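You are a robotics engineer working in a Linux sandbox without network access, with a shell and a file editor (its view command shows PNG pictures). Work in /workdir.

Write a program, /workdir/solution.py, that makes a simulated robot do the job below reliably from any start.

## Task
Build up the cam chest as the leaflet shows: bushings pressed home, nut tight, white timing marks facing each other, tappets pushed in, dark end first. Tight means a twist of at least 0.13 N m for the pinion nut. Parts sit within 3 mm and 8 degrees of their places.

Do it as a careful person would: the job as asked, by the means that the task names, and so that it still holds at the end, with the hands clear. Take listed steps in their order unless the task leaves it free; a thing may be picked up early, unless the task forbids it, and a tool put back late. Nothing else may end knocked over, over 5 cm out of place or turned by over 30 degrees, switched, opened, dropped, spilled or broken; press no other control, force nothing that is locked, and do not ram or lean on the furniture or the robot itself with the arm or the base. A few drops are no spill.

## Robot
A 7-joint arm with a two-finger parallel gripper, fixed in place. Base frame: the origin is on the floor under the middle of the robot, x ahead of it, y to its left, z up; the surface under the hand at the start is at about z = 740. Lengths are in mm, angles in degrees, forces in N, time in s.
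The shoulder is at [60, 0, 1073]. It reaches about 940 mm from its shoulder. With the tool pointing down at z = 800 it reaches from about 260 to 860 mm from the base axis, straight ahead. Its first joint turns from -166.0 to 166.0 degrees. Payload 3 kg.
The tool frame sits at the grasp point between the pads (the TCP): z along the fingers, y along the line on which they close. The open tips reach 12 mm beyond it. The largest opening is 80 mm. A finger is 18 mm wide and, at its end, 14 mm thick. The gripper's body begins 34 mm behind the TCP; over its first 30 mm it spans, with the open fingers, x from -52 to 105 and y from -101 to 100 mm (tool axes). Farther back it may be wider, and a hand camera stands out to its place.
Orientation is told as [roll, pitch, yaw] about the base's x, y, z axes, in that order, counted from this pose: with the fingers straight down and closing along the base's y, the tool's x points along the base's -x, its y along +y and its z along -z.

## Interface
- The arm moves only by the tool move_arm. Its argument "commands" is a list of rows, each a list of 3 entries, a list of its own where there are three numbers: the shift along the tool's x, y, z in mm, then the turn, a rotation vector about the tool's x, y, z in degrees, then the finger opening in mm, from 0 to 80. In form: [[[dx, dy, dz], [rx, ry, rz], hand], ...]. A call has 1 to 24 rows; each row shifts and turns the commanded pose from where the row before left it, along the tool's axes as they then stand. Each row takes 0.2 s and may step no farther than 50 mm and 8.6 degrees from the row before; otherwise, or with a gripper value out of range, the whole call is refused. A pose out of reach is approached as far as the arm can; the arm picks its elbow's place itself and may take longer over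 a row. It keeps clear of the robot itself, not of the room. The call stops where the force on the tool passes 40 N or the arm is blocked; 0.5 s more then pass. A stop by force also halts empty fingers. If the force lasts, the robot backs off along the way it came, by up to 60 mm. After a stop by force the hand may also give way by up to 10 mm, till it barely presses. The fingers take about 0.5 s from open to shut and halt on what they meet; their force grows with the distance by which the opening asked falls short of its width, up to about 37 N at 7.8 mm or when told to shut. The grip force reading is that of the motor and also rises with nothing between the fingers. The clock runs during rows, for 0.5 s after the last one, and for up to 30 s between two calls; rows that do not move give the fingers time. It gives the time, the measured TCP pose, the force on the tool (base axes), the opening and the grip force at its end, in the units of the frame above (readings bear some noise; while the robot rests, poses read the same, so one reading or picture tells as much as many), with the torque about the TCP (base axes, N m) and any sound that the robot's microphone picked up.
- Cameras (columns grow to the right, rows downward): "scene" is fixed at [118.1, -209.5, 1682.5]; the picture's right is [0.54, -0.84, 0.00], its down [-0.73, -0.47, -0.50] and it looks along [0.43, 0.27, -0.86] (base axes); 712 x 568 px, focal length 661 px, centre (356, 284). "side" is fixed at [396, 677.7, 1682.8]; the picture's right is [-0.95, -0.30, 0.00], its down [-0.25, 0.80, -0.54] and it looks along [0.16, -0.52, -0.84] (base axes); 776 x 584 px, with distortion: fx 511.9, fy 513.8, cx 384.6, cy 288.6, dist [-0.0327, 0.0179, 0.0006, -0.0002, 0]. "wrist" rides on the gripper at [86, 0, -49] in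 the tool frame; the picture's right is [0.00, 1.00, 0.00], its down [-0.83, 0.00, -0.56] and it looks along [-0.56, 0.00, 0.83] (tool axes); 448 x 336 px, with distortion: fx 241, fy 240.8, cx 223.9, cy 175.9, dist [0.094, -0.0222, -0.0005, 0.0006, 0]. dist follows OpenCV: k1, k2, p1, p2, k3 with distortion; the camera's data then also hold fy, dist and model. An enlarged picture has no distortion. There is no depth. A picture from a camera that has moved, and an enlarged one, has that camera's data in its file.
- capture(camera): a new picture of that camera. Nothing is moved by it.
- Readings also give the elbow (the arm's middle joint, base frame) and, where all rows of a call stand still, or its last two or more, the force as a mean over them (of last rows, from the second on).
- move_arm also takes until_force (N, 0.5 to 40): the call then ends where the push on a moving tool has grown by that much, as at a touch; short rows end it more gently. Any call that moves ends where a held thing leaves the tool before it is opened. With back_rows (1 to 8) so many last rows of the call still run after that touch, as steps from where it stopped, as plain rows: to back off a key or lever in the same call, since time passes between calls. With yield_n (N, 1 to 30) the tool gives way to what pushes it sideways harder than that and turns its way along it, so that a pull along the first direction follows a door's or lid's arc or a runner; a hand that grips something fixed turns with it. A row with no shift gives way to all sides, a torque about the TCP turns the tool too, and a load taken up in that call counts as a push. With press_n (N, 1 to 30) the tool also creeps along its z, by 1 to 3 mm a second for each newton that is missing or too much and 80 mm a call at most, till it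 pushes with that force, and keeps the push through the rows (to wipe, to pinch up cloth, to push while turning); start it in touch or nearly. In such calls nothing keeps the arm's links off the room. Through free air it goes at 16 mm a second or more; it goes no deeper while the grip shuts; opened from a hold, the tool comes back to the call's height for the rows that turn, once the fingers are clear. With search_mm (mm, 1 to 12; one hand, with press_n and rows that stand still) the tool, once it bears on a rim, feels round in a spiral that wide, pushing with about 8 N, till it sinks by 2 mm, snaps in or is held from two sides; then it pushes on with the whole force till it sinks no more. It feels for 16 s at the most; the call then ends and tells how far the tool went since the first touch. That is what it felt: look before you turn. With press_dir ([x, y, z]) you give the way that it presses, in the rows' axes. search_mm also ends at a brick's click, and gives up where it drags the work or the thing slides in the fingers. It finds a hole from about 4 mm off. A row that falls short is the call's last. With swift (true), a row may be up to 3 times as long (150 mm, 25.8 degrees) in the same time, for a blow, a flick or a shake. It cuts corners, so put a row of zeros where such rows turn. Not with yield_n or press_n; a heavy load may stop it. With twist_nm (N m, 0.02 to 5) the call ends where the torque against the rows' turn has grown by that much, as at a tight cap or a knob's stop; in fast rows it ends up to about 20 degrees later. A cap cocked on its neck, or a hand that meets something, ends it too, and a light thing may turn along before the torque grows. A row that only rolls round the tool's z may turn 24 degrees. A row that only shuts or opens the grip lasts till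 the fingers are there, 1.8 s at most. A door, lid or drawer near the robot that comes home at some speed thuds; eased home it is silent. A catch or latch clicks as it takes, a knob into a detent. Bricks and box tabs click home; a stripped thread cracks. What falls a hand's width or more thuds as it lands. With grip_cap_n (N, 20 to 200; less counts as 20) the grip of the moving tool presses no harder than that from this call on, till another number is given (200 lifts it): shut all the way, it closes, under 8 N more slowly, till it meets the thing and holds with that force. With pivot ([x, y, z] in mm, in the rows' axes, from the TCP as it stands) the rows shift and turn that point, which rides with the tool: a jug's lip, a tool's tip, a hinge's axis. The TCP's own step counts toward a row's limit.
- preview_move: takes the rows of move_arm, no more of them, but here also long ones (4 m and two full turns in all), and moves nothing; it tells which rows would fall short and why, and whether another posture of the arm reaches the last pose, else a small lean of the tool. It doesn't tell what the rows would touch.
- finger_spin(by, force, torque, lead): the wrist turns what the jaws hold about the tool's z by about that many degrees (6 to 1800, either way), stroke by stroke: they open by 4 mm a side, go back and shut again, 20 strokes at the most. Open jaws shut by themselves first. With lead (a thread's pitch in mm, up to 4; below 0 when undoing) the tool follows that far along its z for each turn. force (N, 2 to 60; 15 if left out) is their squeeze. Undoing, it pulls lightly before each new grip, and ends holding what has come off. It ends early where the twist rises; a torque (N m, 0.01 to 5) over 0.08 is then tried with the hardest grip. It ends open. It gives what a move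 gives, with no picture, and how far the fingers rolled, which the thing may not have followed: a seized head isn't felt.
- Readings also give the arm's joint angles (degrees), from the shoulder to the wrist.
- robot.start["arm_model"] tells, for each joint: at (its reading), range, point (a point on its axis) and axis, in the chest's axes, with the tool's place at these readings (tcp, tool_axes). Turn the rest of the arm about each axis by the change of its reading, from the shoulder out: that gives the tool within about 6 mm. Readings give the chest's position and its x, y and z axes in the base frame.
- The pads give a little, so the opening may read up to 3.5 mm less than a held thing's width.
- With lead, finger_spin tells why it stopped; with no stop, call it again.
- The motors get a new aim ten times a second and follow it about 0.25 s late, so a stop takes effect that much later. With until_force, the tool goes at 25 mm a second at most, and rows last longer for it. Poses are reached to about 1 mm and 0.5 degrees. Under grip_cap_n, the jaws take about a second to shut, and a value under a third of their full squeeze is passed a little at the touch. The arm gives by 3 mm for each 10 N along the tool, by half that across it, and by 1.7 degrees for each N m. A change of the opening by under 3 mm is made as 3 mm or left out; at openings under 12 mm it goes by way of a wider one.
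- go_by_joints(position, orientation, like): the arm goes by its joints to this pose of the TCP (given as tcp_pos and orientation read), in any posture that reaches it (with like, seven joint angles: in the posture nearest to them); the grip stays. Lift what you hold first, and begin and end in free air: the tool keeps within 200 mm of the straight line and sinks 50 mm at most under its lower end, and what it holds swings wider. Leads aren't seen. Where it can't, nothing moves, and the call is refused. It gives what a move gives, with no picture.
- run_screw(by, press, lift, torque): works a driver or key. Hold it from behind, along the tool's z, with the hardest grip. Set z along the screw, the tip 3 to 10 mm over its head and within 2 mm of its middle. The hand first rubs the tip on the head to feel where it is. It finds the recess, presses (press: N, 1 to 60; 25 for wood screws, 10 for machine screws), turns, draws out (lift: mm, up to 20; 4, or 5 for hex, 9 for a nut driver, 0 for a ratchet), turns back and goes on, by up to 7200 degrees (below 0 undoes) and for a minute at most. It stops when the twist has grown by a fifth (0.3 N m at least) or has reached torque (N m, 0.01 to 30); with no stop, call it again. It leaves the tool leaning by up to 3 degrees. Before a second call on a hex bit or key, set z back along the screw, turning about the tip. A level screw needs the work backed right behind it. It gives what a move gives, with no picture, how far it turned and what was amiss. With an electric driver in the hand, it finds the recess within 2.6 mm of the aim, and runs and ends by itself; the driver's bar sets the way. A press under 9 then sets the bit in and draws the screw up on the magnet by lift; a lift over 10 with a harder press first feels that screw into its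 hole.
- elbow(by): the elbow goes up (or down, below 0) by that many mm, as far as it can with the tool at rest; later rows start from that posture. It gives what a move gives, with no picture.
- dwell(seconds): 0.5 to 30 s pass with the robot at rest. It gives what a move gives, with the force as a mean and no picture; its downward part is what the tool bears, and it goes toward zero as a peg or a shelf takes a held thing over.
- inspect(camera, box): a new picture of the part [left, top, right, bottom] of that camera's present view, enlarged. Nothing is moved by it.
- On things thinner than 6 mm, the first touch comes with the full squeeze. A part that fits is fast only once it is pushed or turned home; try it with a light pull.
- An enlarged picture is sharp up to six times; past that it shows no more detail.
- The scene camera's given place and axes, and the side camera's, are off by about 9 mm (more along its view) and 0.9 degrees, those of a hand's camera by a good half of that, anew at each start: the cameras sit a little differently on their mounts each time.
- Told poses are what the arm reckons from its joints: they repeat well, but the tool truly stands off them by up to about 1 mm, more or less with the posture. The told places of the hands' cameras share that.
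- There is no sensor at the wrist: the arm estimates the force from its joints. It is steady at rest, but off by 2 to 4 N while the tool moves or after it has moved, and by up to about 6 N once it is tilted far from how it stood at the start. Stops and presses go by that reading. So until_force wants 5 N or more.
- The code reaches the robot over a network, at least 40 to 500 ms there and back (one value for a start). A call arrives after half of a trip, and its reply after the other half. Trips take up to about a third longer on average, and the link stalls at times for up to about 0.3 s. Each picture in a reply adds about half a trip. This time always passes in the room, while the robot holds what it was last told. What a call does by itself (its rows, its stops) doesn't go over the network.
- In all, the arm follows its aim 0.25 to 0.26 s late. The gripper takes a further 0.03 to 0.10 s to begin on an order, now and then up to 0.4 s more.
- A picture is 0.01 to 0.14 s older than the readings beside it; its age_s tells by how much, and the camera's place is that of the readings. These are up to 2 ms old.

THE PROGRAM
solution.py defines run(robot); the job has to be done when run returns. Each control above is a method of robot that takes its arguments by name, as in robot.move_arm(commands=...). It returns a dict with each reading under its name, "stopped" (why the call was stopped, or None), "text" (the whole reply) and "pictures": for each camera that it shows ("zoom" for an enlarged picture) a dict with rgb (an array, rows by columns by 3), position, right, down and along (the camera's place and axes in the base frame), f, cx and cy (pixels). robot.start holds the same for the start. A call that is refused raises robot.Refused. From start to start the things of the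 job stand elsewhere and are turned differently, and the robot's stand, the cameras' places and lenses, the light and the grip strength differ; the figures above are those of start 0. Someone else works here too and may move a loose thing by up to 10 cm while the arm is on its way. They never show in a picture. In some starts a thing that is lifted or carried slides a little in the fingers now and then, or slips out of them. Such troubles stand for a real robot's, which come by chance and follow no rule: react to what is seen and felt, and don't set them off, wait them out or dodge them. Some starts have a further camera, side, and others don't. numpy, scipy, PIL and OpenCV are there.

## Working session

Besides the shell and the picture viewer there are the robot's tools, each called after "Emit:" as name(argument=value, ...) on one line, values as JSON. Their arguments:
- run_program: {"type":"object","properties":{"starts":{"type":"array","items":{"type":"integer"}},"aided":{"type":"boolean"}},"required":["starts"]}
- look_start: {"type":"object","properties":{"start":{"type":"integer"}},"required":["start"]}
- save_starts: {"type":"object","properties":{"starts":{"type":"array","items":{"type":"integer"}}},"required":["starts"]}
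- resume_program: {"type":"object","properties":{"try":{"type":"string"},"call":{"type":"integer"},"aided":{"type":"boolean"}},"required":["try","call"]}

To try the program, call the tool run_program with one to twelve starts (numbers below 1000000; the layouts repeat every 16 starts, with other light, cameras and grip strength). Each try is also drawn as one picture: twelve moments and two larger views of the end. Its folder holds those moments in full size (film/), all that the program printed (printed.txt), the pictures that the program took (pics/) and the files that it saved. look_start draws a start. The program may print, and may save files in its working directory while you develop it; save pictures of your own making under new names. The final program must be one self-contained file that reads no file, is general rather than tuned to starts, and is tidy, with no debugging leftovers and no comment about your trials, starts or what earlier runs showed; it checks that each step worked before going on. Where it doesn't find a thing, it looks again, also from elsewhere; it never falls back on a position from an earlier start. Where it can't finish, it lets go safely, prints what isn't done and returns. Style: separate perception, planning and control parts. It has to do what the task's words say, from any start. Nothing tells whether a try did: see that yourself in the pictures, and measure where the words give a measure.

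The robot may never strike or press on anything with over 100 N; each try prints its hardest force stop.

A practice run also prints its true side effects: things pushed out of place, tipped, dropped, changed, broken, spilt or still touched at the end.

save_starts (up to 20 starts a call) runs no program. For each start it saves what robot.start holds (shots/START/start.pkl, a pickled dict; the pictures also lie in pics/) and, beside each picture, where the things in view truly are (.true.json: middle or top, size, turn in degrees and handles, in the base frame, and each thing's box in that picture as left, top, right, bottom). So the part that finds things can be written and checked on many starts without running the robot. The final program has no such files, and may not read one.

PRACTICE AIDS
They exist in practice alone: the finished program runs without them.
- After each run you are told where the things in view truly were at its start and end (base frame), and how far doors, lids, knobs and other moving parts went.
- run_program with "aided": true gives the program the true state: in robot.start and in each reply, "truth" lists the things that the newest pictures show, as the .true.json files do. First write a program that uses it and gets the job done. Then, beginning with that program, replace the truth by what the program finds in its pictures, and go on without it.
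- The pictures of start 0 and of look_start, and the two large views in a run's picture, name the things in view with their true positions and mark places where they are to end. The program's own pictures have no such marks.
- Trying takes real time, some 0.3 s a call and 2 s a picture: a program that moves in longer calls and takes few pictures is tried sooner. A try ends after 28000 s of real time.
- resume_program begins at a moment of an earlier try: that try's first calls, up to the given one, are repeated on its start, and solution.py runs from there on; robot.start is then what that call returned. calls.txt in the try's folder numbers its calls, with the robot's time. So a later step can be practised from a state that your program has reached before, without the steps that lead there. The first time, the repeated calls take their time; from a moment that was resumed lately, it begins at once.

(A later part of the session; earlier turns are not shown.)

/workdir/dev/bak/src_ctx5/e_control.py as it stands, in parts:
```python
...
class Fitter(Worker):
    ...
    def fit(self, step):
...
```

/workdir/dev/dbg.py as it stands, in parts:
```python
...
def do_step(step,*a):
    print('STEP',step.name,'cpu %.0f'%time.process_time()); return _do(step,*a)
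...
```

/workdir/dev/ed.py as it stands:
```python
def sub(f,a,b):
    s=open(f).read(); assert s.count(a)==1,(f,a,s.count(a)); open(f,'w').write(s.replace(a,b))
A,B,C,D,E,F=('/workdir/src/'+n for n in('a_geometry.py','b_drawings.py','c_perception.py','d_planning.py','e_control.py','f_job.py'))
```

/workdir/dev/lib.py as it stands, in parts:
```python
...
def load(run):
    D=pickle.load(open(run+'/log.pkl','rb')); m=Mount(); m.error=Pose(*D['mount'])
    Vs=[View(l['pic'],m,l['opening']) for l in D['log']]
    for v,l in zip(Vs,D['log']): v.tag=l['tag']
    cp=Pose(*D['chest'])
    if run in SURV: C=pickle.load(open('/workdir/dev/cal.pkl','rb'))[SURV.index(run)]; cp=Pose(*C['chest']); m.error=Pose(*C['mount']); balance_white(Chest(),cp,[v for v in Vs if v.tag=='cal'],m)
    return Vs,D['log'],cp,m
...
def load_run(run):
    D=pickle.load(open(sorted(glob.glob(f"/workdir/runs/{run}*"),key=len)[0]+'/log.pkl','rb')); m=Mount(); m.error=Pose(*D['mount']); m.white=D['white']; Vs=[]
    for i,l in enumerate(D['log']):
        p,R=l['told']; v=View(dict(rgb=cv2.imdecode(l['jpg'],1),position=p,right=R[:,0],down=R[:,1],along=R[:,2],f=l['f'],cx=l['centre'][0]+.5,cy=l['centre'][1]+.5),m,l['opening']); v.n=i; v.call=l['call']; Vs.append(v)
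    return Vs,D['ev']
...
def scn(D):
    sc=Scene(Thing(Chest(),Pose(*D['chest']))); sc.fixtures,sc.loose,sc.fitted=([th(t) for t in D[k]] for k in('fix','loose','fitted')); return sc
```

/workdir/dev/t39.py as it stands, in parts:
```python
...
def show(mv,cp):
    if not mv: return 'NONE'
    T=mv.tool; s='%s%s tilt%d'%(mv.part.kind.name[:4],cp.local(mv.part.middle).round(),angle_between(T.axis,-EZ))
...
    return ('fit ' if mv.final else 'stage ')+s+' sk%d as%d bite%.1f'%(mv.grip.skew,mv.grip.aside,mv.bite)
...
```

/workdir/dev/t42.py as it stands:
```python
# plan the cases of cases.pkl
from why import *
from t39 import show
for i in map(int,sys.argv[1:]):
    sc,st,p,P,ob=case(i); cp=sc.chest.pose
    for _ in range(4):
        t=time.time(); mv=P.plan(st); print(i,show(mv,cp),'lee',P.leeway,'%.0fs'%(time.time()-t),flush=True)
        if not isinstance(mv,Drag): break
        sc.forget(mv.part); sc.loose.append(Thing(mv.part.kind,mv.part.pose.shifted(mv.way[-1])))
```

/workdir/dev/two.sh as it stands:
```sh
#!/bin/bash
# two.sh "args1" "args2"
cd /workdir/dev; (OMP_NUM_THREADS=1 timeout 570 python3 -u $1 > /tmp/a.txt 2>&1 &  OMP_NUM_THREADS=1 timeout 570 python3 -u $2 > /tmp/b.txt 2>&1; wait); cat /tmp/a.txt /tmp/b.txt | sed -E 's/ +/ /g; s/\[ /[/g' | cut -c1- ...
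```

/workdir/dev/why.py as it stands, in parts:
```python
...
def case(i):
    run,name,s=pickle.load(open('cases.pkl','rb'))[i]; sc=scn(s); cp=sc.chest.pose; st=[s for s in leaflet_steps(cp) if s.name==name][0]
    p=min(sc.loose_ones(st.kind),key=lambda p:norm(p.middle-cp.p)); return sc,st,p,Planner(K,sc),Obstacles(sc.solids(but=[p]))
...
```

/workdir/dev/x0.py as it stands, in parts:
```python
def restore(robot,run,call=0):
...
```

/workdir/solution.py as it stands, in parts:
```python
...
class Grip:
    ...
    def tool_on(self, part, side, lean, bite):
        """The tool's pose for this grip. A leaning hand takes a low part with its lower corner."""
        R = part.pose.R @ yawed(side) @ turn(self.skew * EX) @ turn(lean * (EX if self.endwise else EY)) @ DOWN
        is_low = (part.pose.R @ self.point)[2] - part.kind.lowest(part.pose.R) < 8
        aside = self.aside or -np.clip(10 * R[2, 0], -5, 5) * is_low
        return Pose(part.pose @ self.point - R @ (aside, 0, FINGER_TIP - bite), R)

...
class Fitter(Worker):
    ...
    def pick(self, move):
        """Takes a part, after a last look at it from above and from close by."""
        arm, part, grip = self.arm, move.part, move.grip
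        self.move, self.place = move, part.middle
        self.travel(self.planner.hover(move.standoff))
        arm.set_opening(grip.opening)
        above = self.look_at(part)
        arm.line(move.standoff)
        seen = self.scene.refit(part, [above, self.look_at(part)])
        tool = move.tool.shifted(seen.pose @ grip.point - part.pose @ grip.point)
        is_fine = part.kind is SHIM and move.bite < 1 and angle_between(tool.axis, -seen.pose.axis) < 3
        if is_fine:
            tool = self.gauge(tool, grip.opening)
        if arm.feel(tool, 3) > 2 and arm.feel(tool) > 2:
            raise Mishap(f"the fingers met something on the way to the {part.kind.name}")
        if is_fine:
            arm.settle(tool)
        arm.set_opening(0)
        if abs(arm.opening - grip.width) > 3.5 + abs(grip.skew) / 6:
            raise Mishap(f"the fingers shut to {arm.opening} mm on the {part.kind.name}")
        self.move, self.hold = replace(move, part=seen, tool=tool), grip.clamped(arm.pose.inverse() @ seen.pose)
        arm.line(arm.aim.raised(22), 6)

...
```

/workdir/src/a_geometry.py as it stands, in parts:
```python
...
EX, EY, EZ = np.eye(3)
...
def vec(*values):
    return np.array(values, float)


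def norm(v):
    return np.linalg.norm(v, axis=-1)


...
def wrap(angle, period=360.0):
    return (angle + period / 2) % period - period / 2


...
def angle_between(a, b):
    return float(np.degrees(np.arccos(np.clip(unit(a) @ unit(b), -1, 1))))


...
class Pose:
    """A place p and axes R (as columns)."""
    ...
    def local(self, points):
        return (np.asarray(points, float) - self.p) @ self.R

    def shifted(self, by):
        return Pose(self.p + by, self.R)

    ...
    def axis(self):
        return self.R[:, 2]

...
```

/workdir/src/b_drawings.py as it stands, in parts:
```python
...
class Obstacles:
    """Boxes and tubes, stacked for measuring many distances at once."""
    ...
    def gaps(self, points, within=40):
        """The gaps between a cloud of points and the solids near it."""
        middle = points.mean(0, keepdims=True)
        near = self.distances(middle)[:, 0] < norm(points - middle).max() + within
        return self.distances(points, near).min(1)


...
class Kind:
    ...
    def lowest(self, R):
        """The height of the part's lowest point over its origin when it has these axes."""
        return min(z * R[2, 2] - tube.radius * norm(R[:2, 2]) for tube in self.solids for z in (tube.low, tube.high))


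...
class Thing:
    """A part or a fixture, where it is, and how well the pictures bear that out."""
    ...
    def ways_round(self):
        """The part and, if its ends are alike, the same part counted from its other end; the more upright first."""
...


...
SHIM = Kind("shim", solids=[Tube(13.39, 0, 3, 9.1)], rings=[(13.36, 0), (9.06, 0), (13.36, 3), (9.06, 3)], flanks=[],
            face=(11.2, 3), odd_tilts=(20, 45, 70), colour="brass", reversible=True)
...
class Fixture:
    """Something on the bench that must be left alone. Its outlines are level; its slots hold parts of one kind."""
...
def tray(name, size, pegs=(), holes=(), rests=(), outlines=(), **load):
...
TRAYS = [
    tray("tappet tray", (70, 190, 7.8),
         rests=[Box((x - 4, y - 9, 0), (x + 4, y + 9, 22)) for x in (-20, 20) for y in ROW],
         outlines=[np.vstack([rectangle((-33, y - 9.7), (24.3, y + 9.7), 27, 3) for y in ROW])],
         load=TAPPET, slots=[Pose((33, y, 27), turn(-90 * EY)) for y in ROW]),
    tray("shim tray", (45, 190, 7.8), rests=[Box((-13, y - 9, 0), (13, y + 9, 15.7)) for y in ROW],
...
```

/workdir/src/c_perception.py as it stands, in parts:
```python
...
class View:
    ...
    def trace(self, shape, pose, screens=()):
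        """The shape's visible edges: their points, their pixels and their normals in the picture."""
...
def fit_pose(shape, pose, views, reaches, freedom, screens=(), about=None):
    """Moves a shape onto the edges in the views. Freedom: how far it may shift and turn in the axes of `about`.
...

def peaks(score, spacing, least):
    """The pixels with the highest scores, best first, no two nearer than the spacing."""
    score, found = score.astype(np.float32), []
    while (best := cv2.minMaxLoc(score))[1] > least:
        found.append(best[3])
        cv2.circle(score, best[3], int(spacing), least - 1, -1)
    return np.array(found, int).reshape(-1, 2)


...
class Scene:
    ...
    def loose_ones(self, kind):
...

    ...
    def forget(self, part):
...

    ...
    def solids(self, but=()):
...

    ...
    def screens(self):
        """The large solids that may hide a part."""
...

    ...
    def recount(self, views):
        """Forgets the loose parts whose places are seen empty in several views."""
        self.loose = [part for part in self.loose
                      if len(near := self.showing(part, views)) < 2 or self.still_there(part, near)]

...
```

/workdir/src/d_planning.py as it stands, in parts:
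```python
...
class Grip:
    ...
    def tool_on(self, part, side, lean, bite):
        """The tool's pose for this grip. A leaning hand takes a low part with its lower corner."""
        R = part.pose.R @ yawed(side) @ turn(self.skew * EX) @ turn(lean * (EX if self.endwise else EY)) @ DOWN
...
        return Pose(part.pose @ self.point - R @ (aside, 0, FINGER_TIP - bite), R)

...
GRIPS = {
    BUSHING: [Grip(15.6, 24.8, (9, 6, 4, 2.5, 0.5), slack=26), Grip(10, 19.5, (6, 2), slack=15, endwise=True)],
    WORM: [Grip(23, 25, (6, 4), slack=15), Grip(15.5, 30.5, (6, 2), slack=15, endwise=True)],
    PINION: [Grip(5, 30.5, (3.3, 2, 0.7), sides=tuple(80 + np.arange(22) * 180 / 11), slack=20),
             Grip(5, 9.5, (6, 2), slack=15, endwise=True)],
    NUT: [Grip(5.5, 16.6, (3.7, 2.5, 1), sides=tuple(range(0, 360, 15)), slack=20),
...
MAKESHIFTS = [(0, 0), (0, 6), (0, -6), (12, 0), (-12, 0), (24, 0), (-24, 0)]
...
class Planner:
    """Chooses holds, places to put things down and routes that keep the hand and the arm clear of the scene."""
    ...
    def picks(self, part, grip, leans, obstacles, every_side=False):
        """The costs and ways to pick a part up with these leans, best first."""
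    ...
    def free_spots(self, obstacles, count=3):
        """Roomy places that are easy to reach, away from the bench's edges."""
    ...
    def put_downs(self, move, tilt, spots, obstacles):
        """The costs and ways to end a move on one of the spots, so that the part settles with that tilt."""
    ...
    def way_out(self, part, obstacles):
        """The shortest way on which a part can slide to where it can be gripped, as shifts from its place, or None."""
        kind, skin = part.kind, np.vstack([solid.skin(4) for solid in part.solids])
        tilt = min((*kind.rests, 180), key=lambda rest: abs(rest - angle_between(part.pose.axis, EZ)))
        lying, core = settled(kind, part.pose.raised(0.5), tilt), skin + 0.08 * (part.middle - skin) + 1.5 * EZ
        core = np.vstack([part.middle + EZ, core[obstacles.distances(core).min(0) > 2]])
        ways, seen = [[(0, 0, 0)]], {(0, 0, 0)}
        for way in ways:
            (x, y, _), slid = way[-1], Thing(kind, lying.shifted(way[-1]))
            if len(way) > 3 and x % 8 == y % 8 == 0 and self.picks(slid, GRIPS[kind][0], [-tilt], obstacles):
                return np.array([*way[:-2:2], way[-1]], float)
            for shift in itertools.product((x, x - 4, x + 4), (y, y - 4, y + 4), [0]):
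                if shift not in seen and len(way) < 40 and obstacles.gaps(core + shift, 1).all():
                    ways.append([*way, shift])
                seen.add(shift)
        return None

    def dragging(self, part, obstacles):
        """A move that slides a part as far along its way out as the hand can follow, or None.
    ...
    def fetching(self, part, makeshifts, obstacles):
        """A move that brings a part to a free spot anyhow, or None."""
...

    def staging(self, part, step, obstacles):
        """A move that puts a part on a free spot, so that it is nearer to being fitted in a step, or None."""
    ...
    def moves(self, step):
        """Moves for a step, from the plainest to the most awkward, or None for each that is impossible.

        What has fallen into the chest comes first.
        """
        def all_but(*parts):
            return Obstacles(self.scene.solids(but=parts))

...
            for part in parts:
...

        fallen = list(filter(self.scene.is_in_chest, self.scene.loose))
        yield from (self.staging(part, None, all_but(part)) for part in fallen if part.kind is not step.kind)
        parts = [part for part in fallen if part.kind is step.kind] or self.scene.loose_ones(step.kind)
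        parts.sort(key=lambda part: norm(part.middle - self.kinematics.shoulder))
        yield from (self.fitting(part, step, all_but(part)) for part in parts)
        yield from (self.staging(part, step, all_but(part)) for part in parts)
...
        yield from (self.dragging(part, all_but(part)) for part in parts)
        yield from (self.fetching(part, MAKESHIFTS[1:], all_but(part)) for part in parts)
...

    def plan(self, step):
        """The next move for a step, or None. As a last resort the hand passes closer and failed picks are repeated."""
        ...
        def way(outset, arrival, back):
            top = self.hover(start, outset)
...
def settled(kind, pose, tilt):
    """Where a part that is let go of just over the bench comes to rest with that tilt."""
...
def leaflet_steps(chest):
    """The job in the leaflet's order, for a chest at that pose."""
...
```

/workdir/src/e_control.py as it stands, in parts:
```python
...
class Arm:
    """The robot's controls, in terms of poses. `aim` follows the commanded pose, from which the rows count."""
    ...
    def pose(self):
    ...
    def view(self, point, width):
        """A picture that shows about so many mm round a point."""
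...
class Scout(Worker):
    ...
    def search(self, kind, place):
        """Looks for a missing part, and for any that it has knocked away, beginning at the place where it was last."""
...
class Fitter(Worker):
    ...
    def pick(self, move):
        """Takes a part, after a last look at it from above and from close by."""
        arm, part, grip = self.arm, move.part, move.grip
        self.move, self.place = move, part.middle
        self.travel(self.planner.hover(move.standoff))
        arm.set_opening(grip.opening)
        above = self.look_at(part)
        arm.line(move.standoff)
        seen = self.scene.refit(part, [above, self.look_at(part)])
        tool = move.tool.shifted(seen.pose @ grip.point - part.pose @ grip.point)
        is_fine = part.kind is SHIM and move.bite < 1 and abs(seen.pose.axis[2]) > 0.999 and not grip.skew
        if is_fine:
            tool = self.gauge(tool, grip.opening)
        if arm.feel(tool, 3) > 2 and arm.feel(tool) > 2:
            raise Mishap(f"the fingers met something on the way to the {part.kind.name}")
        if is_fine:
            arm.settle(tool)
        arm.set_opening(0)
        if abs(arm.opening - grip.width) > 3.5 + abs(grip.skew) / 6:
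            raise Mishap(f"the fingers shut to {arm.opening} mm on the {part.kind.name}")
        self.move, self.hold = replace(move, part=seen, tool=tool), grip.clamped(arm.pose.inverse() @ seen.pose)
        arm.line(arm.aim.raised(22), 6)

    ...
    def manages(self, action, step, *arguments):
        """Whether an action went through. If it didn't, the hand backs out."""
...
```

```bash
cd /workdir/dev; cp -r ../src bak/src_ctx9a; cat > e.py <<'E'
from ed import *
sub(D,'''        is_low = (part.pose.R @ self.point)[2] - part.kind.lowest(part.pose.R) < 8
        aside = self.aside or -np.clip(10 * R[2, 0], -5, 5) * is_low
''','''        height = (part.pose.R @ self.point)[2] - part.kind.lowest(part.pose.R)
        aside = self.aside or -np.clip(3 * R[2, 0], -1, 1) * (9.1 - 0.75 * height) * (height < 8)
''')
sub(D,'''        for part in parts:
            for other in sorted(self.scene.loose, key=lambda other: norm(other.middle - part.middle))[1:4]:
                if norm(other.middle - part.middle) < 170 and self.staging(part, step, all_but(part, other)):
                    yield self.staging(other, None, all_but(other))
        yield from (self.dragging(part, all_but(part)) for part in parts)
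        yield from (self.fetching(part, MAKESHIFTS[1:], all_but(part)) for part in parts)
''','''        yield from making_room(1)
        yield from (self.dragging(part, all_but(part)) for part in parts)
        yield from (self.fetching(part, MAKESHIFTS[1:], all_but(part)) for part in parts)
        yield from making_room(2)
''')
sub(D,'''            return Obstacles(self.scene.solids(but=parts))

''','''            return Obstacles(self.scene.solids(but=parts))

        def making_room(count):
            for part in parts:
                near = sorted(self.scene.loose, key=lambda other: norm(other.middle - part.middle))[1:4]
                for others in itertools.combinations(near, count):
                    if norm(others[-1].middle - part.middle) < 170 and self.staging(part, step, all_but(part, *others)):
                        yield from (self.staging(other, None, all_but(other)) for other in others)

''')
sub(E,'''move.bite < 1 and angle_between(tool.axis, -seen.pose.axis) < 3''','''move.bite < 1 and abs(seen.pose.axis[2]) > 0.999 and not grip.skew''')
E
python e.py; export OMP_NUM_THREADS=1; timeout 560 ./two.sh "t42.py 15 0 1 4 6" "t42.py 7 10 12 13 14"
```

```text
(no output)
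```

```bash
cd /workdir/dev; cat two.sh; ps aux | grep -c "t42" ; cat /tmp/o1 /tmp/o2 2>/dev/null; cat t39.py | head -20
```

```text
#!/bin/bash
# two.sh "args1" "args2"
cd /workdir/dev; (OMP_NUM_THREADS=1 timeout 570 python3 -u $1 > /tmp/a.txt 2>&1 &  OMP_NUM_THREADS=1 timeout 570 python3 -u $2 > /tmp/b.txt 2>&1; wait); cat /tmp/a.txt /tmp/b.txt | sed -E 's/ +/ /g; s/\[ /[/g' | cut -c1-${3:-200}
1
# replay plans that gave None: t39.py RUN..
from lib import *
K=Kinematics(pickle.load(open('/workdir/shots/1/start.pkl','rb')))
def show(mv,cp):
    if not mv: return 'NONE'
    T=mv.tool; s='%s%s tilt%d'%(mv.part.kind.name[:4],cp.local(mv.part.middle).round(),angle_between(T.axis,-EZ))
    if isinstance(mv,Drag): return 'DRAG '+s+' zloc%s by %s'%(T.R[2].round(2),(mv.way[-1]@cp.R).round())
    return ('fit ' if mv.final else 'stage ')+s+' sk%d as%d bite%.1f'%(mv.grip.skew,mv.grip.aside,mv.bite)
if __name__=='__main__':
  for run in sys.argv[1:]:
    D=pickle.load(open(f'/workdir/runs/{run}/log.pkl','rb')); E=[e for e in D['ev'] if e['ev']=='plan']; name=None; L=[]
    for l in open(f'/workdir/runs/{run}/out.txt'):
        if l.startswith('STEP'): name=l[5:].split(' cpu')[0]
        if l.startswith('  plan'): L.append([name,'None' in l])
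        if l.startswith('GAVE') and 'too often' in l: L[-1][1]=True
    for e,(name,bad) in zip(E,L):
        sc=scn(e['scene']); cp=sc.chest.pose; st=[s for s in leaflet_steps(cp) if s.name==name][0]; P=Planner(K,sc)
        if bad and sc.loose_ones(st.kind):
            print(run,name,[(cp.local(p.middle).round().tolist(),int(angle_between(p.pose.axis,EZ))) for p in sc.loose_ones(st.kind)])
            for i in range(3):
```

```bash
cat /tmp/a.txt /tmp/b.txt | cut -c1-200
```

```text
15 NONE lee 3 86s
0 NONE lee 3 292s
1 stage shim[   2. -183.    2.] tilt25 sk0 as0 bite0.5 lee 6 5s
4 DRAG shim[  63. -274.    8.] tilt9 zloc[-0.14 -0.07 -0.99] by [ 11. -11.  -0.] lee 6 18s
4 stage shim[  75. -286.    8.] tilt7 sk0 as0 bite4.0 lee 6 5s
6 stage shim[  25. -164.    5.] tilt20 sk0 as6 bite-0.4 lee 6 34s
7 DRAG shim[ 38. -41.  41.] tilt30 zloc[ 0.51  0.02 -0.86] by [24. 24. -0.] lee 3 171s
7 stage shim[ 62. -17.  41.] tilt30 sk0 as0 bite-0.3 lee 6 11s
10 NONE lee 3 167s
```

```bash
cd /workdir/dev; cat > a.py <<'E'
from why import *
from t39 import show
sc,st,p,P,ob=case(15); cp=sc.chest.pose
def go(sc,tag):
    P=Planner(K,sc)
    for i in range(5):
        t=time.time(); mv=P.plan(st); print(tag,show(mv,cp),'lee',P.leeway,'%.0fs'%(time.time()-t),flush=True)
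        if not mv or mv.final: break
        sc.forget(mv.part); sc.loose.append(Thing(mv.part.kind,settled(mv.part.kind,mv.target,mv.tilt) if isinstance(mv,Move) else mv.part.pose.shifted(mv.way[-1])))
if sys.argv[1]=='0':
    D=pickle.load(open('/workdir/runs/017_start73/log.pkl','rb')); E=[e for e in D['ev'] if e['ev']=='plan']
    go(scn(E[-3]['scene']),'leaning')
    sc.forget(p); sc.loose.append(Thing(SHIM,Pose(cp@vec(40,-164.5,0),p.pose.R))); go(sc,'mid')
else:
  sc.fixtures[2].pose=sc.fixtures[2].pose.shifted(vec(14,-5.5,0)); go(sc,'real')
E
./two.sh "a.py 0" "a.py 1"
```

```text
leaning DRAG shim[37. -174. 6.] tilt21 zloc[-0.33 0.16 -0.93] by [88. 16. -0.] lee 6 37s
leaning stage shim[125. -159. 6.] tilt5 sk0 as0 bite0.5 lee 6 3s
leaning fit shim[-170. -290. 1.] tilt0 sk0 as0 bite0.5 lee 6 1s
mid stage shim[40. -165. 1.] tilt34 sk0 as0 bite-0.3 lee 6 2s
mid fit shim[-170. -290. 1.] tilt0 sk0 as0 bite0.5 lee 6 1s
real stage shim[57. -172. 1.] tilt19 sk0 as0 bite-0.3 lee 6 3s
real fit shim[-170. -290. 1.] tilt0 sk0 as0 bite0.5 lee 6 1s
```

```bash
cd /workdir/dev; cat > e.py <<'E'
from ed import *
sub(D,'''            (x, y, _), slid = way[-1], Thing(kind, lying.shifted(way[-1]))
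            if len(way) > 3 and x % 8 == y % 8 == 0 and self.picks(slid, GRIPS[kind][0], [-tilt], obstacles):
                return np.array([*way[:-2:2], way[-1]], float)
''','''            (x, y, _), slid = way[-1], Thing(kind, lying.shifted(way[-1]))
            if (len(way) > 3 and (x + y) % 8 == 0 and obstacles.gaps(slid.pose @ part.pose.local(skin) + EZ, 1).all()
                    and self.picks(slid, GRIPS[kind][0], vec(0, 30, -30) - tilt, obstacles)):
                return np.array([*way[:-2:2], way[-1]], float)
''')
sub(C,'''        """Forgets the loose parts whose places are seen empty in several views."""
''','''        """Follows the trays that have been nudged, and forgets the parts whose places are seen empty."""
        self.fixtures = [follow_tray(thing, views, self.screens()) if thing.kind in TRAYS else thing
                         for thing in self.fixtures]
''')
sub(C,'''def peaks(score, spacing, least):''','''def follow_tray(tray, views, screens):
    """A tray where the views show its plate, if that plainly isn't where it was."""
    plate = Fixture(tray.kind.name, [], tray.kind.outlines[:1])
    views = [view for view in views if len(view.trace(plate, tray.pose, screens)[0]) > 25]
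    if len(views) < 2:
        return tray
    fits = [fit_pose(plate, tray.pose @ Pose((x, y, 0)), views, (2, 1.5, 1, 0.6), (4, 4, 0, 0, 0, 3), screens)
            for x, y in itertools.product((0, -6, 6, -12, 12, -18, 18), repeat=2)]
    pose, support = max(fits, key=lambda fit: fit[1])
    return replace(tray, pose=pose) if support > fits[0][1] + 0.15 else tray


def peaks(score, spacing, least):''')
E
python e.py; cat > t47.py <<'E'
# replay follow_tray on the close views of all searches
from lib import *
import re
for run in sys.argv[1:]:
  for R in sorted(glob.glob('/workdir/runs/%s*'%run)):
    if not os.path.exists(R+'/log.pkl'): continue
    firsts=[int(m[1]) for l in open(R+'/out.txt') if (m:=re.match(r'  stock \[(\d+)\] 3 r0',l))]
    if not firsts: continue
    Vs,ev=load_run(os.path.basename(R)); E=[e for e in ev if e['ev']=='plan']
    if not E: continue
    sc=scn(E[0]['scene']); out=[]
    for n in firsts:
        views=Vs[n:n+3]
        for t in sc.fixtures[1:]:
            plate=Fixture('',[],t.kind.outlines[:1]); vs=[v for v in views if len(v.trace(plate,t.pose,sc.screens())[0])>25]
            if len(vs)<2: continue
            fits=[fit_pose(plate,t.pose@Pose((x,y,0)),vs,(2,1.5,1,.6),(4,4,0,0,0,3),sc.screens()) for x,y in itertools.product((0,-6,6,-12,12,-18,18),repeat=2)]
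            p,s=max(fits,key=lambda f:f[1]); d=t.pose.local(p.p)
            out.append('%s%s %.2f>%.2f'%('!!' if s>fits[0][1]+.15 else '',t.kind.name[0],fits[0][1],s)+('(%d,%d,%d)'%(d[0],d[1],wrap(p.yaw-t.pose.yaw)) if norm(d)>3 else ''))
    print(os.path.basename(R)[-2:],' '.join(out),flush=True)
E
./two.sh "t47.py 017 016_start4 016_start6" "t47.py 016_start5" 700
```

```text
64 
65 
67 
68 b 0.52>0.52
69 
70 
71 
72 
73 g 0.65>0.65 b 0.54>0.54 t 0.44>0.44 s 0.45>0.45 w 0.43>0.43 t 0.42>0.47(0,5,0) s 0.46>0.46 w 0.53>0.54 w 0.60>0.60 t 0.53>0.53 !!s 0.03>0.57(8,-5,-2) w 0.53>0.53
74 
75 
48 g 0.35>0.35 g 0.71>0.71 b 0.60>0.60 w 0.47>0.47 t 0.55>0.56(0,17,0) s 0.44>0.44 w 0.60>0.61 t 0.26>0.39(0,-8,0) s 0.34>0.34 w 0.60>0.60 t 0.52>0.52 s 0.43>0.43 w 0.46>0.46 t 0.45>0.58(0,20,0) s 0.40>0.40 w 0.45>0.45 t 0.54>0.54 s 0.60>0.60 w 0.42>0.42 s 0.74>0.74 w 0.44>0.44 t 0.32>0.42(4,11,0) s 0.57>0.57 w 0.36>0.37(-16,0,0) t 0.37>0.43(0,-5,0) s 0.50>0.50 w 0.55>0.55 !!t 0.41>0.60(0,3,0) s 0.48>0.48 w 0.44>0.44 t 0.51>0.51 s 0.48>0.48 w 0.53>0.53 t 0.30>0.37(0,11,0) s 0.58>0.58 t 0.36>0.36 s 0.57>0.57 w 0.53>0.53 t 0.27>0.34(0,3,0) s 0.28>0.28 t 0.30>0.41(0,-17,0) s 0.43>0.43 w 0.47>0.47 t 0.38>0.38 s 0.38>0.38 w 0.58>0.58 g 0.53>0.53 t 0.35>0.37(0,-18,0) s 0.40>0.40 w 0.46>0.46 t 0.45
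49 g 0.52>0.52 g 0.52>0.52 g 0.50>0.50 g 0.68>0.69 g 0.60>0.62(-3,0,0) g 0.48>0.50(-3,0,0) t 0.49>0.49 s 0.45>0.45 w 0.57>0.66(0,17,0) g 0.45>0.48(-2,0,0)
63 g 0.63>0.63 b 0.36>0.36 g 0.42>0.42 b 0.55>0.55 w 0.45>0.45 b 0.47>0.47 g 0.71>0.71 t 0.48>0.48 s 0.50>0.50 w 0.65>0.65
50 b 0.54>0.54 s 0.55>0.55 w 0.54>0.54 s 0.55>0.55 w 0.69>0.69 g 0.69>0.69 s 0.51>0.51 s 0.52>0.52 s 0.55>0.55 s 0.55>0.55 w 0.60>0.60 s 0.55>0.55 w 0.58>0.58
52 g 0.56>0.56 t 0.62>0.62 t 0.38>0.38 s 0.59>0.59 w 0.37>0.37 t 0.42>0.47(0,-19,0) s 0.53>0.53 w 0.65>0.65 !!t 0.31>0.55(0,-17,0) s 0.48>0.48 w 0.70>0.70
53 g 0.77>0.77 g 0.84>0.84 b 0.54>0.54 g 0.82>0.82 b 0.56>0.56 g 0.87>0.87 b 0.60>0.60 t 0.55>0.55
55 w 0.51>0.51 t 0.31>0.31 g 0.38>0.38 g 0.13>0.13 s 0.33>0.43(0,-3,0) s 0.52>0.52 s 0.55>0.55 !!w 0.38>0.62(0,-11,0) s 0.46>0.46 w 0.77>0.77(0,12,0)
56 b 0.48>0.48 w 0.59>0.59 g 0.45>0.45 g 0.62>0.62 g 0.56>0.56 t 0.50>0.50 s 0.61>0.61 t 0.69>0.78(0,22,0) s 0.61>0.61 w 0.67>0.67 t 0.67>0.67 s 0.52>0.52 w 0.38>0.38 !!t 0.45>0.73(0,-6,0) s 0.44>0.44 w 0.49>0.49
57 b 0.24>0.34(0,10,0) g 0.68>0.68 t 0.53>0.53 t 0.43>0.58(0,-6,0) t 0.56>0.56 w 0.43>0.43 g 0.75>0.75 g 0.76>0.76 s 0.45>0.45 w 0.45>0.45 s 0.57>0.68(0,17,0) t 0.43>0.43 s 0.48>0.48 w 0.35>0.35 t 0.39>0.39 s 0.57>0.57 w 0.42>0.43 g 0.64>0.67
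58 g 0.63>0.63 g 0.73>0.73 t 0.86>0.86 t 0.46>0.46 s 0.59>0.59 t 0.49>0.49 s 0.70>0.70 s 0.48>0.48 w 0.61>0.61 !!t 0.42>0.57(0,12,0) s 0.49>0.49 w 0.68>0.69 t 0.47>0.53(0,12,0) s 0.53>0.53 w 0.74>0.75 t 0.37>0.43(0,12,0) s 0.44>0.44 w 0.78>0.78 t 0.47>0.47
```

```bash
cd /workdir/dev; cat > e.py <<'E'
from ed import *
sub(C,"support > fits[0][1] + 0.15 else","support > 2 * fits[0][1] + 0.15 else")
E
python e.py; cat x0.py; echo ----; cat x_shim.py; echo ----; cat dbg.py; echo ----; cat drop.py; cat ../build.sh; cat sum.sh dr.sh; tail -8 ../runs/017_start73/calls.txt | cut -c1-150
```

```text
def restore(robot,run,call=0):
    import pickle,glob
    D=pickle.load(open(glob.glob(f'/workdir/runs/{run}')[0]+'/log.pkl','rb'))
    e=[e for e in D['ev'] if e['ev']=='plan' and e['call']>=call][0]['scene']
    K={k.name:k for k in [*NEEDED,LEAFLET,*TRAYS]}
    sc=Scene(Thing(Chest(),Pose(*e['chest']))); sc.fixtures,sc.loose,sc.fitted=([Thing(K[t[0]],Pose(t[1],t[2]),t[3]) for t in e[k]] for k in('fix','loose','fitted'))
    arm=Arm(robot); arm.mount.error=Pose(*D['mount']); arm.mount.white=D['white']; _S['scene']=sc
    P=Planner(Kinematics(robot.start),sc)
    return arm,sc,P,Scout(arm,P),Fitter(arm,P)
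----

def run(robot):
    arm,sc,P,scout,F=restore(robot,'011_start1')
    tray=[f for f in sc.fixtures if f.kind.load is SHIM][0]
    S=sorted(sc.loose_ones(SHIM),key=lambda p:p.middle[1]); sh=S[0]; sc.forget(sh)
    print('shim z',[p.middle[2] for p in S],sc.bench)
    yaw=wrap(tray.pose.yaw,180); z0=sc.bench+17.3
    def truth():
        r=robot.capture(camera='wrist'); return [(t['name'],t.get('middle')) for t in r['truth'] if 'shim' in t['name'] or 'tray' in t['name'] or 'rack' in t['name']]
    def mv(g,step=30): arm.follow(g,step)
    def op(o): arm.asked_opening=float(o); arm.follow(arm.aim,30); arm.follow(arm.aim,30)
    for name,dy,bites in (('along',0,(5,3.7,2.5,1.5,.7,0)),('across',90,(.7,1.2,1.7,2.2,3,4))):
        F.travel(P.hover(hand_down(sh.middle,yaw+dy))); op(32)
        for b in bites:
            T=hand_down(vec(*sh.middle[:2],z0+12-b),yaw+dy); mv(T.raised(25)); 
            sh=sc.refit(sh,[arm.close_up(sh)]); T=hand_down(vec(*sh.middle[:2],z0+12-b),yaw+dy)
            arm.feel(T,3); op(0); z=arm.pose.p[2]; o1=arm.opening; hold=GRIPS[SHIM][0].clamped(arm.pose.inverse()@sh.pose)
            mv(T.raised(7),3); v=arm.close_up(Thing(SHIM,arm.pose@hold)); h=sight_in_hand(SHIM,hold,1.5*EZ,v,[])
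            print('RES',name,b,'real bite %.1f'%(z0+12-z),'op',o1,arm.opening,'inhand',(h@(1.5*EZ)).round(1),v.n,truth())
            mv(T.raised(.3),2); op(32)
        mv(T.raised(25)); F.rise()
    # pedestal
    F.travel(P.hover(hand_down(sh.middle,yaw))); T=hand_down(vec(*sh.middle[:2],z0+8),yaw); mv(T.raised(25)); arm.feel(T,3); op(0); mv(T.raised(40))
    U=T.shifted(70*level(yaw)).raised(-12); mv(U.raised(52)); arm.feel(U,4); op(40); F.rise()
    c=min((tray.pose@s for s in tray.kind.slots),key=lambda p:norm(p.p-sh.middle)).p
    for dy in (0,90):
        T=hand_down(vec(*c[:2],z0+6),yaw+dy); F.travel(P.hover(T)); op(32); mv(T.raised(25)); arm.view(c,60); arm.feel(T,3); op(0); print('RES pedestal',dy,arm.opening); arm.view(c,60); op(32)
        for up in ((3,3.5,4,4.5,5) if dy else ()):
            mv(T.raised(up+3),3); arm.feel(T.raised(up)); op(0); print('RES pedestal bite %.1f'%(z0+12-arm.pose.p[2]),arm.opening); op(32)
        F.rise()
----


# ---- dev wrapper ----
import sys, pickle, time, traceback, os
np.set_printoptions(suppress=True, precision=2, linewidth=170)
_LOG=[]; _N=[0,0]; _S={}
def _wrap(cls,name,fn):
    old=getattr(cls,name); setattr(cls,name,lambda *a,**k: fn(old,*a,**k))
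def _call(old,s,control,aim=None,**k):
    if time.time()-_S.setdefault('t0',time.time())>_S.get('cap',5400): raise RuntimeError('dev time cap')
    try: ok=old(s,control,aim,**k)
    except Refusal as e: print('REFUSED',e,s.joints.round(),np.round(k.get('like',0))); raise
    r=s.reading; _N[0]+=1
    extra={a:b for a,b in k.items() if a not in('commands','position','orientation','like')}
    who='/'.join(f.name for f in traceback.extract_stack()[-9:-2] if f.name not in('<lambda>','<genexpr>','follow','line','run','do_step','carry_out','manages','finish','see_home','<listcomp>','jump','swing_to','ever_wider','reaches') and not f.name.startswith('_'))
    more=[f'{a}={b}'[:(45 if 'as much as was' in str(b) else 400)] for a,b in r.items() if a not in _S['keys'] and not a.startswith(('joints allow','mean force'))]
    print('    #%d %.0fs'%(_N[0],r['clock']),who,list(extra.values()) or '',s.pose.p,'e',aim and (s.pose.p-aim.p).round(1),'F',r['contact_force'],'op',r['opening'],r['finger_force'],*more,r['text'].replace('\n','; ') if control=='finger_spin' else '', r['stopped'] if r['stopped'] and not more else '')
    return ok
_wrap(Arm,'call',_call)
def _zoom(old,s,*a):
    v=old(s,*a); _N[0]+=1; v.n=len(_LOG)
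    _LOG.append(dict(jpg=cv2.imencode('.png',v.rgb)[1],told=(v.told.p,v.told.R),f=v.f,centre=v.centre,p=s.pose.p,R=s.pose.R,opening=s.opening,call=_N[0])); return v
_wrap(Arm,'zoom',_zoom)
def _ov(tag,v,things):
    im=cv2.resize(v.rgb,None,fx=1.5,fy=1.5,interpolation=cv2.INTER_CUBIC)
    for t,col in zip(things,((0,255,255),(255,0,255))):
        for u,w in ((v.trace(t.kind,t.pose)[1]+.5)*1.5-.5).round().astype(int): im[w:w+2,u:u+2]=col
    cv2.putText(im,'%d %s %.2f'%(v.n,tag,things[0].support),(5,22),0,.7,(255,255,255),2); os.makedirs('ov',exist_ok=True); cv2.imwrite('ov/%03d_%s.jpg'%(v.n,tag),im[...,::-1])
_EV=[]
def _th(t): return (t.kind.name,t.pose.p,t.pose.R,t.support)
def _sc(s): return dict(chest=(s.chest.pose.p,s.chest.pose.R),fix=[_th(t) for t in s.fixtures],loose=[_th(t) for t in s.loose],fitted=[_th(t) for t in s.fitted])
def _refit(old,s,part,views):
    r=old(s,part,views); print('  refit',part.kind.name,[v.n for v in views],'d',r.middle-part.middle,turn_of(r.pose.R@part.pose.R.T).round(1),'sup %.2f'%r.support); _ov('refit',views[-1],[r])
    _EV.append(dict(ev='refit',views=[v.n for v in views],part=_th(part),scene=_sc(s))); return r
_wrap(Scene,'refit',_refit)
_FITS=[]
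_fp=fit_pose
def fit_pose(*a,**k):
    r=_fp(*a,**k); _FITS.append(r); del _FITS[:-200]; return r
_PARTS=[]
_fpa=fit_part
def fit_part(*a,**k):
    r=_fpa(*a,**k); _PARTS.append(r); del _PARTS[:-200]; return r
_sih=sight_in_hand
def sight_in_hand(kind,hold,c,view,screens):
    _FITS.clear(); r=_sih(kind,hold,c,view,screens); T=view.tool.inverse(); _FITS.extend([(view.tool@hold,-1)]*6*(not _FITS)); b=max(_FITS[5:],key=lambda f:f[1])
    d=lambda h:'%s %s'%((h@c-hold@c).round(1),turn_of(h.R@hold.R.T).round(1))
    print('  inhand',kind.name,view.n,'at',(r@c).round(1),'d',d(r),'sup %.2f'%max(f[1] for f in _FITS[:5]),'| free',d(T@b[0]),'%.2f'%b[1],len(_FITS)); _ov('hand',view,[Thing(kind,view.tool@r,b[1])])
    _EV.append(dict(ev='hand',views=[view.n],part=_th(Thing(kind,hold)),contact=c,scene=_sc(_S['scene']))); return r
def _home(old,s,part,way,views):
    _PARTS.clear(); r=old(s,part,way,views); b=max(_PARTS,key=lambda f:f.support); b=(b.pose,b.support)
    print('  HOME',bool(Step('',part.kind,part.pose,0).is_home(r)),part.kind.name,[v.n for v in views],part.pose.local(b[0].p),turn_of(part.pose.R.T@b[0].R).round(1),'%.2f'%b[1])
    if views: _ov('home',views[-1],[Thing(part.kind,*b)])
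    _EV.append(dict(ev='home',views=[v.n for v in views],part=_th(part),scene=_sc(s))); return r
_wrap(Scene,'lined_up',_home)
def _finit(old,s,scene,views,place=None,radius=0): old(s,scene,views,place,radius); s.args=(place,radius)
_wrap(Finder,'__init__',_finit)
def _d(sc,p): return '%s(%d,%d,%d t%d %.2f)'%(p.kind.name[:4],*sc.chest.pose.local(p.middle),angle_between(p.pose.axis,EZ),p.support)
def _stock(old,s):
    _EV.append(dict(ev='stock',args=s.args,views=[v.n for v in s.views],scene=_sc(s.scene)))
    n=len(s.scene.loose); t=time.process_time(); r=old(s); print('  stock',[v.n for v in s.views][:1],len(s.views),'r%d'%s.args[1],'%.0fs'%(time.process_time()-t),*[_d(s.scene,p) for p in s.scene.loose[n:]],'| doubt',*[_d(s.scene,p) for p in r if s.scene.missing(p.kind)][:4]); return r
_wrap(Finder,'take_stock',_stock)
def _plan(old,s,step):
    _EV.append(dict(ev='plan',call=_N[0],scene=_sc(s.scene))); t=time.process_time(); m=old(s,step); _S['scene']=s.scene
    print('  plan',m and _d(s.scene,m.part),'%.0fs'%(time.process_time()-t),'lee%d'%s.leeway,('DRAG',int(angle_between(m.tool.axis,-EZ)),(m.way[-1]@s.scene.chest.pose.R).round()) if isinstance(m,Drag) else m and (m.part.kind.name,'picktilt %d'%angle_between((m.part.pose@m.hold.inverse()).axis,-EZ),'lean %d'%round(heading(m.hold.axis[[2,0]]*(-1,1))),'bite %.1f'%(12-(m.hold@m.grip.point)[2])+' END'*m.grip.endwise+(' h%d skew%d as%d'%(m.grip.height,m.grip.skew,m.grip.aside))*(m.grip is not GRIPS[m.part.kind][0]),'final' if m.final else ('stage',s.scene.chest.pose.local(m.target.p).round(),m.tilt))); return m
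_wrap(Planner,'plan',_plan)
_do=do_step
def do_step(step,*a):
    print('STEP',step.name,'cpu %.0f'%time.process_time()); return _do(step,*a)
def _init(old,s,robot): old(s,robot); _S['arm']=s
_wrap(Arm,'__init__',_init)
_run=run
def run(robot):
    real=sys.stdout; sys.stdout=open('out.txt','w',buffering=1); _S['keys']=set(robot.start)|{'truth'}; t=time.time()
    try: _run(robot); print('FINISHED')
    except Exception: traceback.print_exc(file=sys.stdout)
    a=_S['arm']; print('real %.0f cpu %.0f clock %.0f'%(time.time()-t,time.process_time(),a.reading['clock']))
    pickle.dump(dict(log=_LOG,ev=_EV,mount=(a.mount.error.p,a.mount.error.R),white=a.mount.white),open('log.pkl','wb')); sys.stdout=real
----


# ---- dev drop harness ----
import os
_RNG=np.random.default_rng(int(os.getcwd().split('start')[-1].split('_')[0])); _DROP={'mode':None}; _FAILED=set()
_P={'bushing':.4,'worm':.7,'pinion':.9,'nut':.8,'gear':.45,'shim':.7,'tappet':.5}
_carry0,_do0=Fitter.carry,do_step
def _let(f,way):
    a=f.arm; w=min(80,a.opening+7)
    a.call('move_arm',commands=[[(way@a.aim.R).tolist(),[0,0,0],w]]*2); a.asked_opening=w; a.set_opening(0)
    print('DROP',f.move.part.kind.name,f.scene.chest.pose.local(f.held.middle).round()); _DROP['mode']=None
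    raise Mishap('dropped')
def _carry(s,goal):
    if _DROP['mode']:
        a=s.arm; tool=goal.raised(25)@s.hold.inverse(); load=[s.hold@x.skin(10) for x in s.move.part.kind.solids]
        first,last,*_=s.planner.low_way(a.joints,a.aim,tool,round(a.opening),load)
        if _DROP['mode']=='rise': a.line(a.aim.towards(first,min(1,_RNG.random()*1.6))); _let(s,2*EZ)
        a.line(first); r=s.planner.route(a.joints,last,round(a.opening),load)
        if r:
            u=min(1,_RNG.random()*1.08); q=a.joints+(r[0][1]-a.joints)*(3*u*u-2*u**3); way=unit((r[0][0].p-a.pose.p)*(1,1,0))*80*u*(1-u)
            a.jump(s.planner.kinematics.forward(q)[0],q); _let(s,way+3*EZ*(u<1))
    return _carry0(s,goal)
Fitter.carry=_carry
def do_step(step,scout,fitter):
    chain=step.name.split()[0] if ' ' in step.name else 'shaft'
    if chain in _FAILED: return print('SKIP',step.name)
    _DROP['mode']=_RNG.choice(['rise','transit'],p=[.3,.7]) if _RNG.random()<_P[step.kind.name.split()[-1]] else None
    try: _do0(step,scout,fitter)
    except Mishap as m:
        print('GAVE UP',step.name,m); _FAILED.add(chain); NEEDED[step.kind]-=scout.scene.missing(step.kind)
#!/bin/bash
# build.sh [dev files...]  -> solution.py
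cd /workdir; cat src/[a-f]_*.py "$@" > solution.py; python3 -m py_compile solution.py; rm -rf __pycache__
#!/bin/bash
# mishaps of runs
for r in /workdir/runs/$1*; do echo "== $(basename $r) $(tail -1 $r/out.txt)"; grep -nv "^ \|^STEP\|^FINISHED\|^real" $r/out.txt | cut -c1-${2:-130}; grep -n "HOME False" $r/out.txt | cut -c1-130; done
#!/bin/bash
for r in /workdir/runs/$1*; do echo "== $(basename $r) $(tail -1 $r/out.txt)"; python3 - $r/out.txt <<'P'
import sys,re
for blk in open(sys.argv[1]).read().split('STEP ')[1:]:
    L=blk.split('\n'); o=[]; bad=False
    for l in L[1:]:
        if l.startswith('DROP'): o.append('D'+re.sub(r'[ .]+',',',l[l.index('['):]).replace('[,','[').replace(',]',']')); bad=True
        elif l.startswith('  stock'): m=re.findall(r'\((.*?)\)',l.split('|')[0]); o.append('('+';'.join(m)+')' if m else '.')
        elif l.startswith('  plan'): o.append('NONE' if 'None' in l else ('f' if 'final' in l else 'DRAG' if 'DRAG' in l else 's')+'E'*('END' in l)+'k'*('skew' in l))
        elif l.startswith('GAVE'): o.append('GAVEUP'); bad=True
        elif l and not l.startswith((' ','SKIP','FINI','real','The cam')) and not l.endswith('dropped'): o.append('<'+l.split(': ')[-1].split(';')[0][-38:]+'>'); bad=True
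    if bad: print(' ',L[0].split(' cpu')[0].replace(' cam',''),''.join(o).replace(' 0.',' .')[:420])
P
done
718 1304.5 s go_by_joints
719 1304.5 s inspect
720 1337.3 s go_by_joints
721 1337.4 s inspect
722 1340.4 s go_by_joints
723 1340.5 s inspect
724 1345.5 s go_by_joints
725 1345.6 s inspect
```

```bash
cd /workdir/dev; cat > x_lean.py <<'E'

def run(robot):
    arm,sc,P,scout,F=restore(robot,'017_start73',713)
    steps=leaflet_steps(sc.chest.pose)[len(sc.fitted):]; st=steps[0]
    sh=sc.loose_ones(SHIM)[0]; sc.forget(sh); scout.search(SHIM,sh.middle)
    print('RES tray',sc.chest.pose.local(sc.fixtures[2].pose.p))
    mv=P.plan(st); sc.forget(mv.part); print('RES pit',F.manages(F.carry_out,st,mv)); scout.search(SHIM,F.place)
    for lean in (10,-20,30,-35,45,-50):
        sh=sc.loose_ones(SHIM)[0].ways_round()[0]; ob=Obstacles(sc.solids(but=sc.loose_ones(SHIM)))
        pk=P.picks(sh,GRIPS[SHIM][0],[lean],ob)
        pd=pk and P.put_downs(pk[0][1],0,P.free_spots(ob),ob)
        if not pd: print('RES',lean,'no plan',len(pk)); continue
        sc.forget(sh); print('RES',lean,F.manages(F.carry_out,st,pd[0][1])); scout.search(SHIM,F.place)
    for s in steps[:1]: do_step(s,scout,F)
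E
cd ..; ./build.sh dev/x0.py dev/x_lean.py dev/dbg.py
```

```text
(no output)
```

Emit:
resume_program(try="017_start73", call=712, aided=true)

```text
start 73: the program crashed; ended at 1293 s after 0 calls; force stops 0; side effects: none; picture: runs/018_start73/film.png
truly, at the start (base frame, mm): red cam gear middle [655.0, 32.0, 772.0], turned 151.0 degrees; yellow cam gear middle [477.0, 64.0, 763.0], turned 97.0 degrees; green cam gear middle [734.0, 142.0, 776.0], turned 139.0 degrees; blue cam gear middle [404.0, 94.0, 776.0], turned 103.0 degrees; oil pump worm middle [429.0, -243.0, 755.0], turned -17.0 degrees; pinion gear middle [698.0, -311.0, 753.0], turned 148.0 degrees; tappet middle [543.0, -311.0, 768.0], turned -91.0 degrees; brass shim middle [616.0, -336.0, 757.0], turned -90.0 degrees; tappet middle [542.0, -357.0, 768.0], turned -91.0 degrees; brass shim middle [616.0, -382.0, 757.0], turned -90.0 degrees; tappet middle [540.0, -403.0, 768.0], turned -91.0 degrees; brass shim middle [616.0, -428.0, 757.0], turned -90.0 degrees; tappet middle [539.0, -449.0, 768.0], turned -91.0 degrees; brass shim middle [616.0, -474.0, 757.0], turned -90.0 degrees; bronze bushing middle [568.0, 293.0, 750.0], turned -9.0 degrees; bronze bushing middle [697.0, 244.0, 758.0], turned 75.0 degrees
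truly, at the end (base frame, mm): red cam gear middle [601.0, -51.0, 807.0], turned -90.0 degrees; yellow cam gear middle [580.0, -102.0, 807.0], turned -89.0 degrees; green cam gear middle [580.0, -158.0, 807.0], turned -91.0 degrees; blue cam gear middle [602.0, -209.0, 807.0], turned -90.0 degrees; oil pump worm middle [621.0, -109.0, 795.0], turned 113.0 degrees; pinion gear middle [622.0, -110.0, 816.0], turned -90.0 degrees; tappet middle [543.0, -311.0, 768.0], turned -91.0 degrees; brass shim middle [637.0, -302.0, 741.0], turned -84.0 degrees; tappet middle [542.0, -357.0, 768.0], turned -91.0 degrees; brass shim middle [602.0, -51.0, 823.0], turned -120.0 degrees; tappet middle [540.0, -403.0, 768.0], turned -91.0 degrees; brass shim middle [580.0, -103.0, 823.0], turned -50.0 degrees; tappet middle [539.0, -449.0, 768.0], turned -91.0 degrees; brass shim middle [581.0, -158.0, 823.0], turned 0.0 degrees; bronze bushing middle [601.0, -51.0, 778.0], turned 19.0 degrees; bronze bushing middle [580.0, -158.0, 778.0], turned -70.0 degrees
Traceback (most recent call last):
  File "solution.py", line 2410, in run
    a=_S['arm']; print('real %.0f cpu %.0f clock %.0f'%(time.time()-t,time.process_time(),a.reading['clock']))
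      ~~^^^^^^^
KeyError: 'arm'
```

```bash
cd /workdir; tail -12 runs/018_start73/out.txt; python - <<'E'
import pickle
D=pickle.load(open('/workdir/runs/017_start73/log.pkl','rb')); print([e['call'] for e in D['ev'] if e['ev']=='plan'][-4:])
E
```

```text
  File "solution.py", line 2317, in restore
    arm=Arm(robot); arm.mount.error=Pose(*D['mount']); arm.mount.white=D['white']; _S['scene']=sc
  File "solution.py", line 2341, in <lambda>
    old=getattr(cls,name); setattr(cls,name,lambda *a,**k: fn(old,*a,**k))
                                                           ~~^^^^^^^^^^^^
  File "solution.py", line 2403, in _init
    def _init(old,s,robot): old(s,robot); _S['arm']=s
                            ~~~^^^^^^^^^
  File "solution.py", line 1762, in __init__
    self.lens, self.mount = robot.start["pictures"]["wrist"], Mount()
                            ~~~~~~~~~~~~~~~~~~~~~~~^^^^^^^^^
KeyError: 'wrist'
[672, 691, 719, 725]
```

```bash
cd /workdir/dev; python - <<'E'
from ed import sub
sub('x0.py',"    arm=Arm(robot);","""    if 'wrist' not in robot.start['pictures']: robot.start['pictures']=robot.capture(camera='wrist')['pictures']
    if 'arm_model' not in robot.start: robot.start['arm_model']=pickle.load(open('/workdir/shots/%d/start.pkl'%(int(run.split('start')[1])%16),'rb'))['arm_model']
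    arm=Arm(robot);""")
E
cd ..; ls shots; ./build.sh dev/x0.py dev/x_lean.py dev/dbg.py
```

```text
0
1
10
1000
11
12
13
14
15
16
17
18
19
2
20
3
32
4
48
5
6
7
8
9
```

Emit:
resume_program(try="017_start73", call=712, aided=true)

```text
start 73: the program ran to its end; ended at 1569 s after 180 calls; force stops 0; side effects: none; picture: runs/019_start73/film.png
truly, at the start (base frame, mm): red cam gear middle [655.0, 32.0, 772.0], turned 151.0 degrees; yellow cam gear middle [477.0, 64.0, 763.0], turned 97.0 degrees; green cam gear middle [734.0, 142.0, 776.0], turned 139.0 degrees; blue cam gear middle [404.0, 94.0, 776.0], turned 103.0 degrees; oil pump worm middle [429.0, -243.0, 755.0], turned -17.0 degrees; pinion gear middle [698.0, -311.0, 753.0], turned 148.0 degrees; tappet middle [543.0, -311.0, 768.0], turned -91.0 degrees; brass shim middle [616.0, -336.0, 757.0], turned -90.0 degrees; tappet middle [542.0, -357.0, 768.0], turned -91.0 degrees; brass shim middle [616.0, -382.0, 757.0], turned -90.0 degrees; tappet middle [540.0, -403.0, 768.0], turned -91.0 degrees; brass shim middle [616.0, -428.0, 757.0], turned -90.0 degrees; tappet middle [539.0, -449.0, 768.0], turned -91.0 degrees; brass shim middle [616.0, -474.0, 757.0], turned -90.0 degrees; bronze bushing middle [568.0, 293.0, 750.0], turned -9.0 degrees; bronze bushing middle [697.0, 244.0, 758.0], turned 75.0 degrees
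truly, at the end (base frame, mm): red cam gear middle [601.0, -51.0, 807.0], turned -90.0 degrees; yellow cam gear middle [580.0, -102.0, 807.0], turned -89.0 degrees; green cam gear middle [580.0, -158.0, 807.0], turned -91.0 degrees; blue cam gear middle [602.0, -209.0, 807.0], turned -90.0 degrees; oil pump worm middle [621.0, -109.0, 795.0], turned 113.0 degrees; pinion gear middle [622.0, -110.0, 816.0], turned -90.0 degrees; tappet middle [543.0, -311.0, 768.0], turned -91.0 degrees; brass shim middle [602.0, -210.0, 823.0], turned -107.0 degrees; tappet middle [542.0, -357.0, 768.0], turned -91.0 degrees; brass shim middle [602.0, -51.0, 823.0], turned -120.0 degrees; tappet middle [540.0, -403.0, 768.0], turned -91.0 degrees; brass shim middle [580.0, -103.0, 823.0], turned -50.0 degrees; tappet middle [539.0, -449.0, 768.0], turned -91.0 degrees; brass shim middle [581.0, -158.0, 823.0], turned 0.0 degrees; bronze bushing middle [601.0, -51.0, 778.0], turned 19.0 degrees; bronze bushing middle [580.0, -158.0, 778.0], turned -70.0 degrees
```

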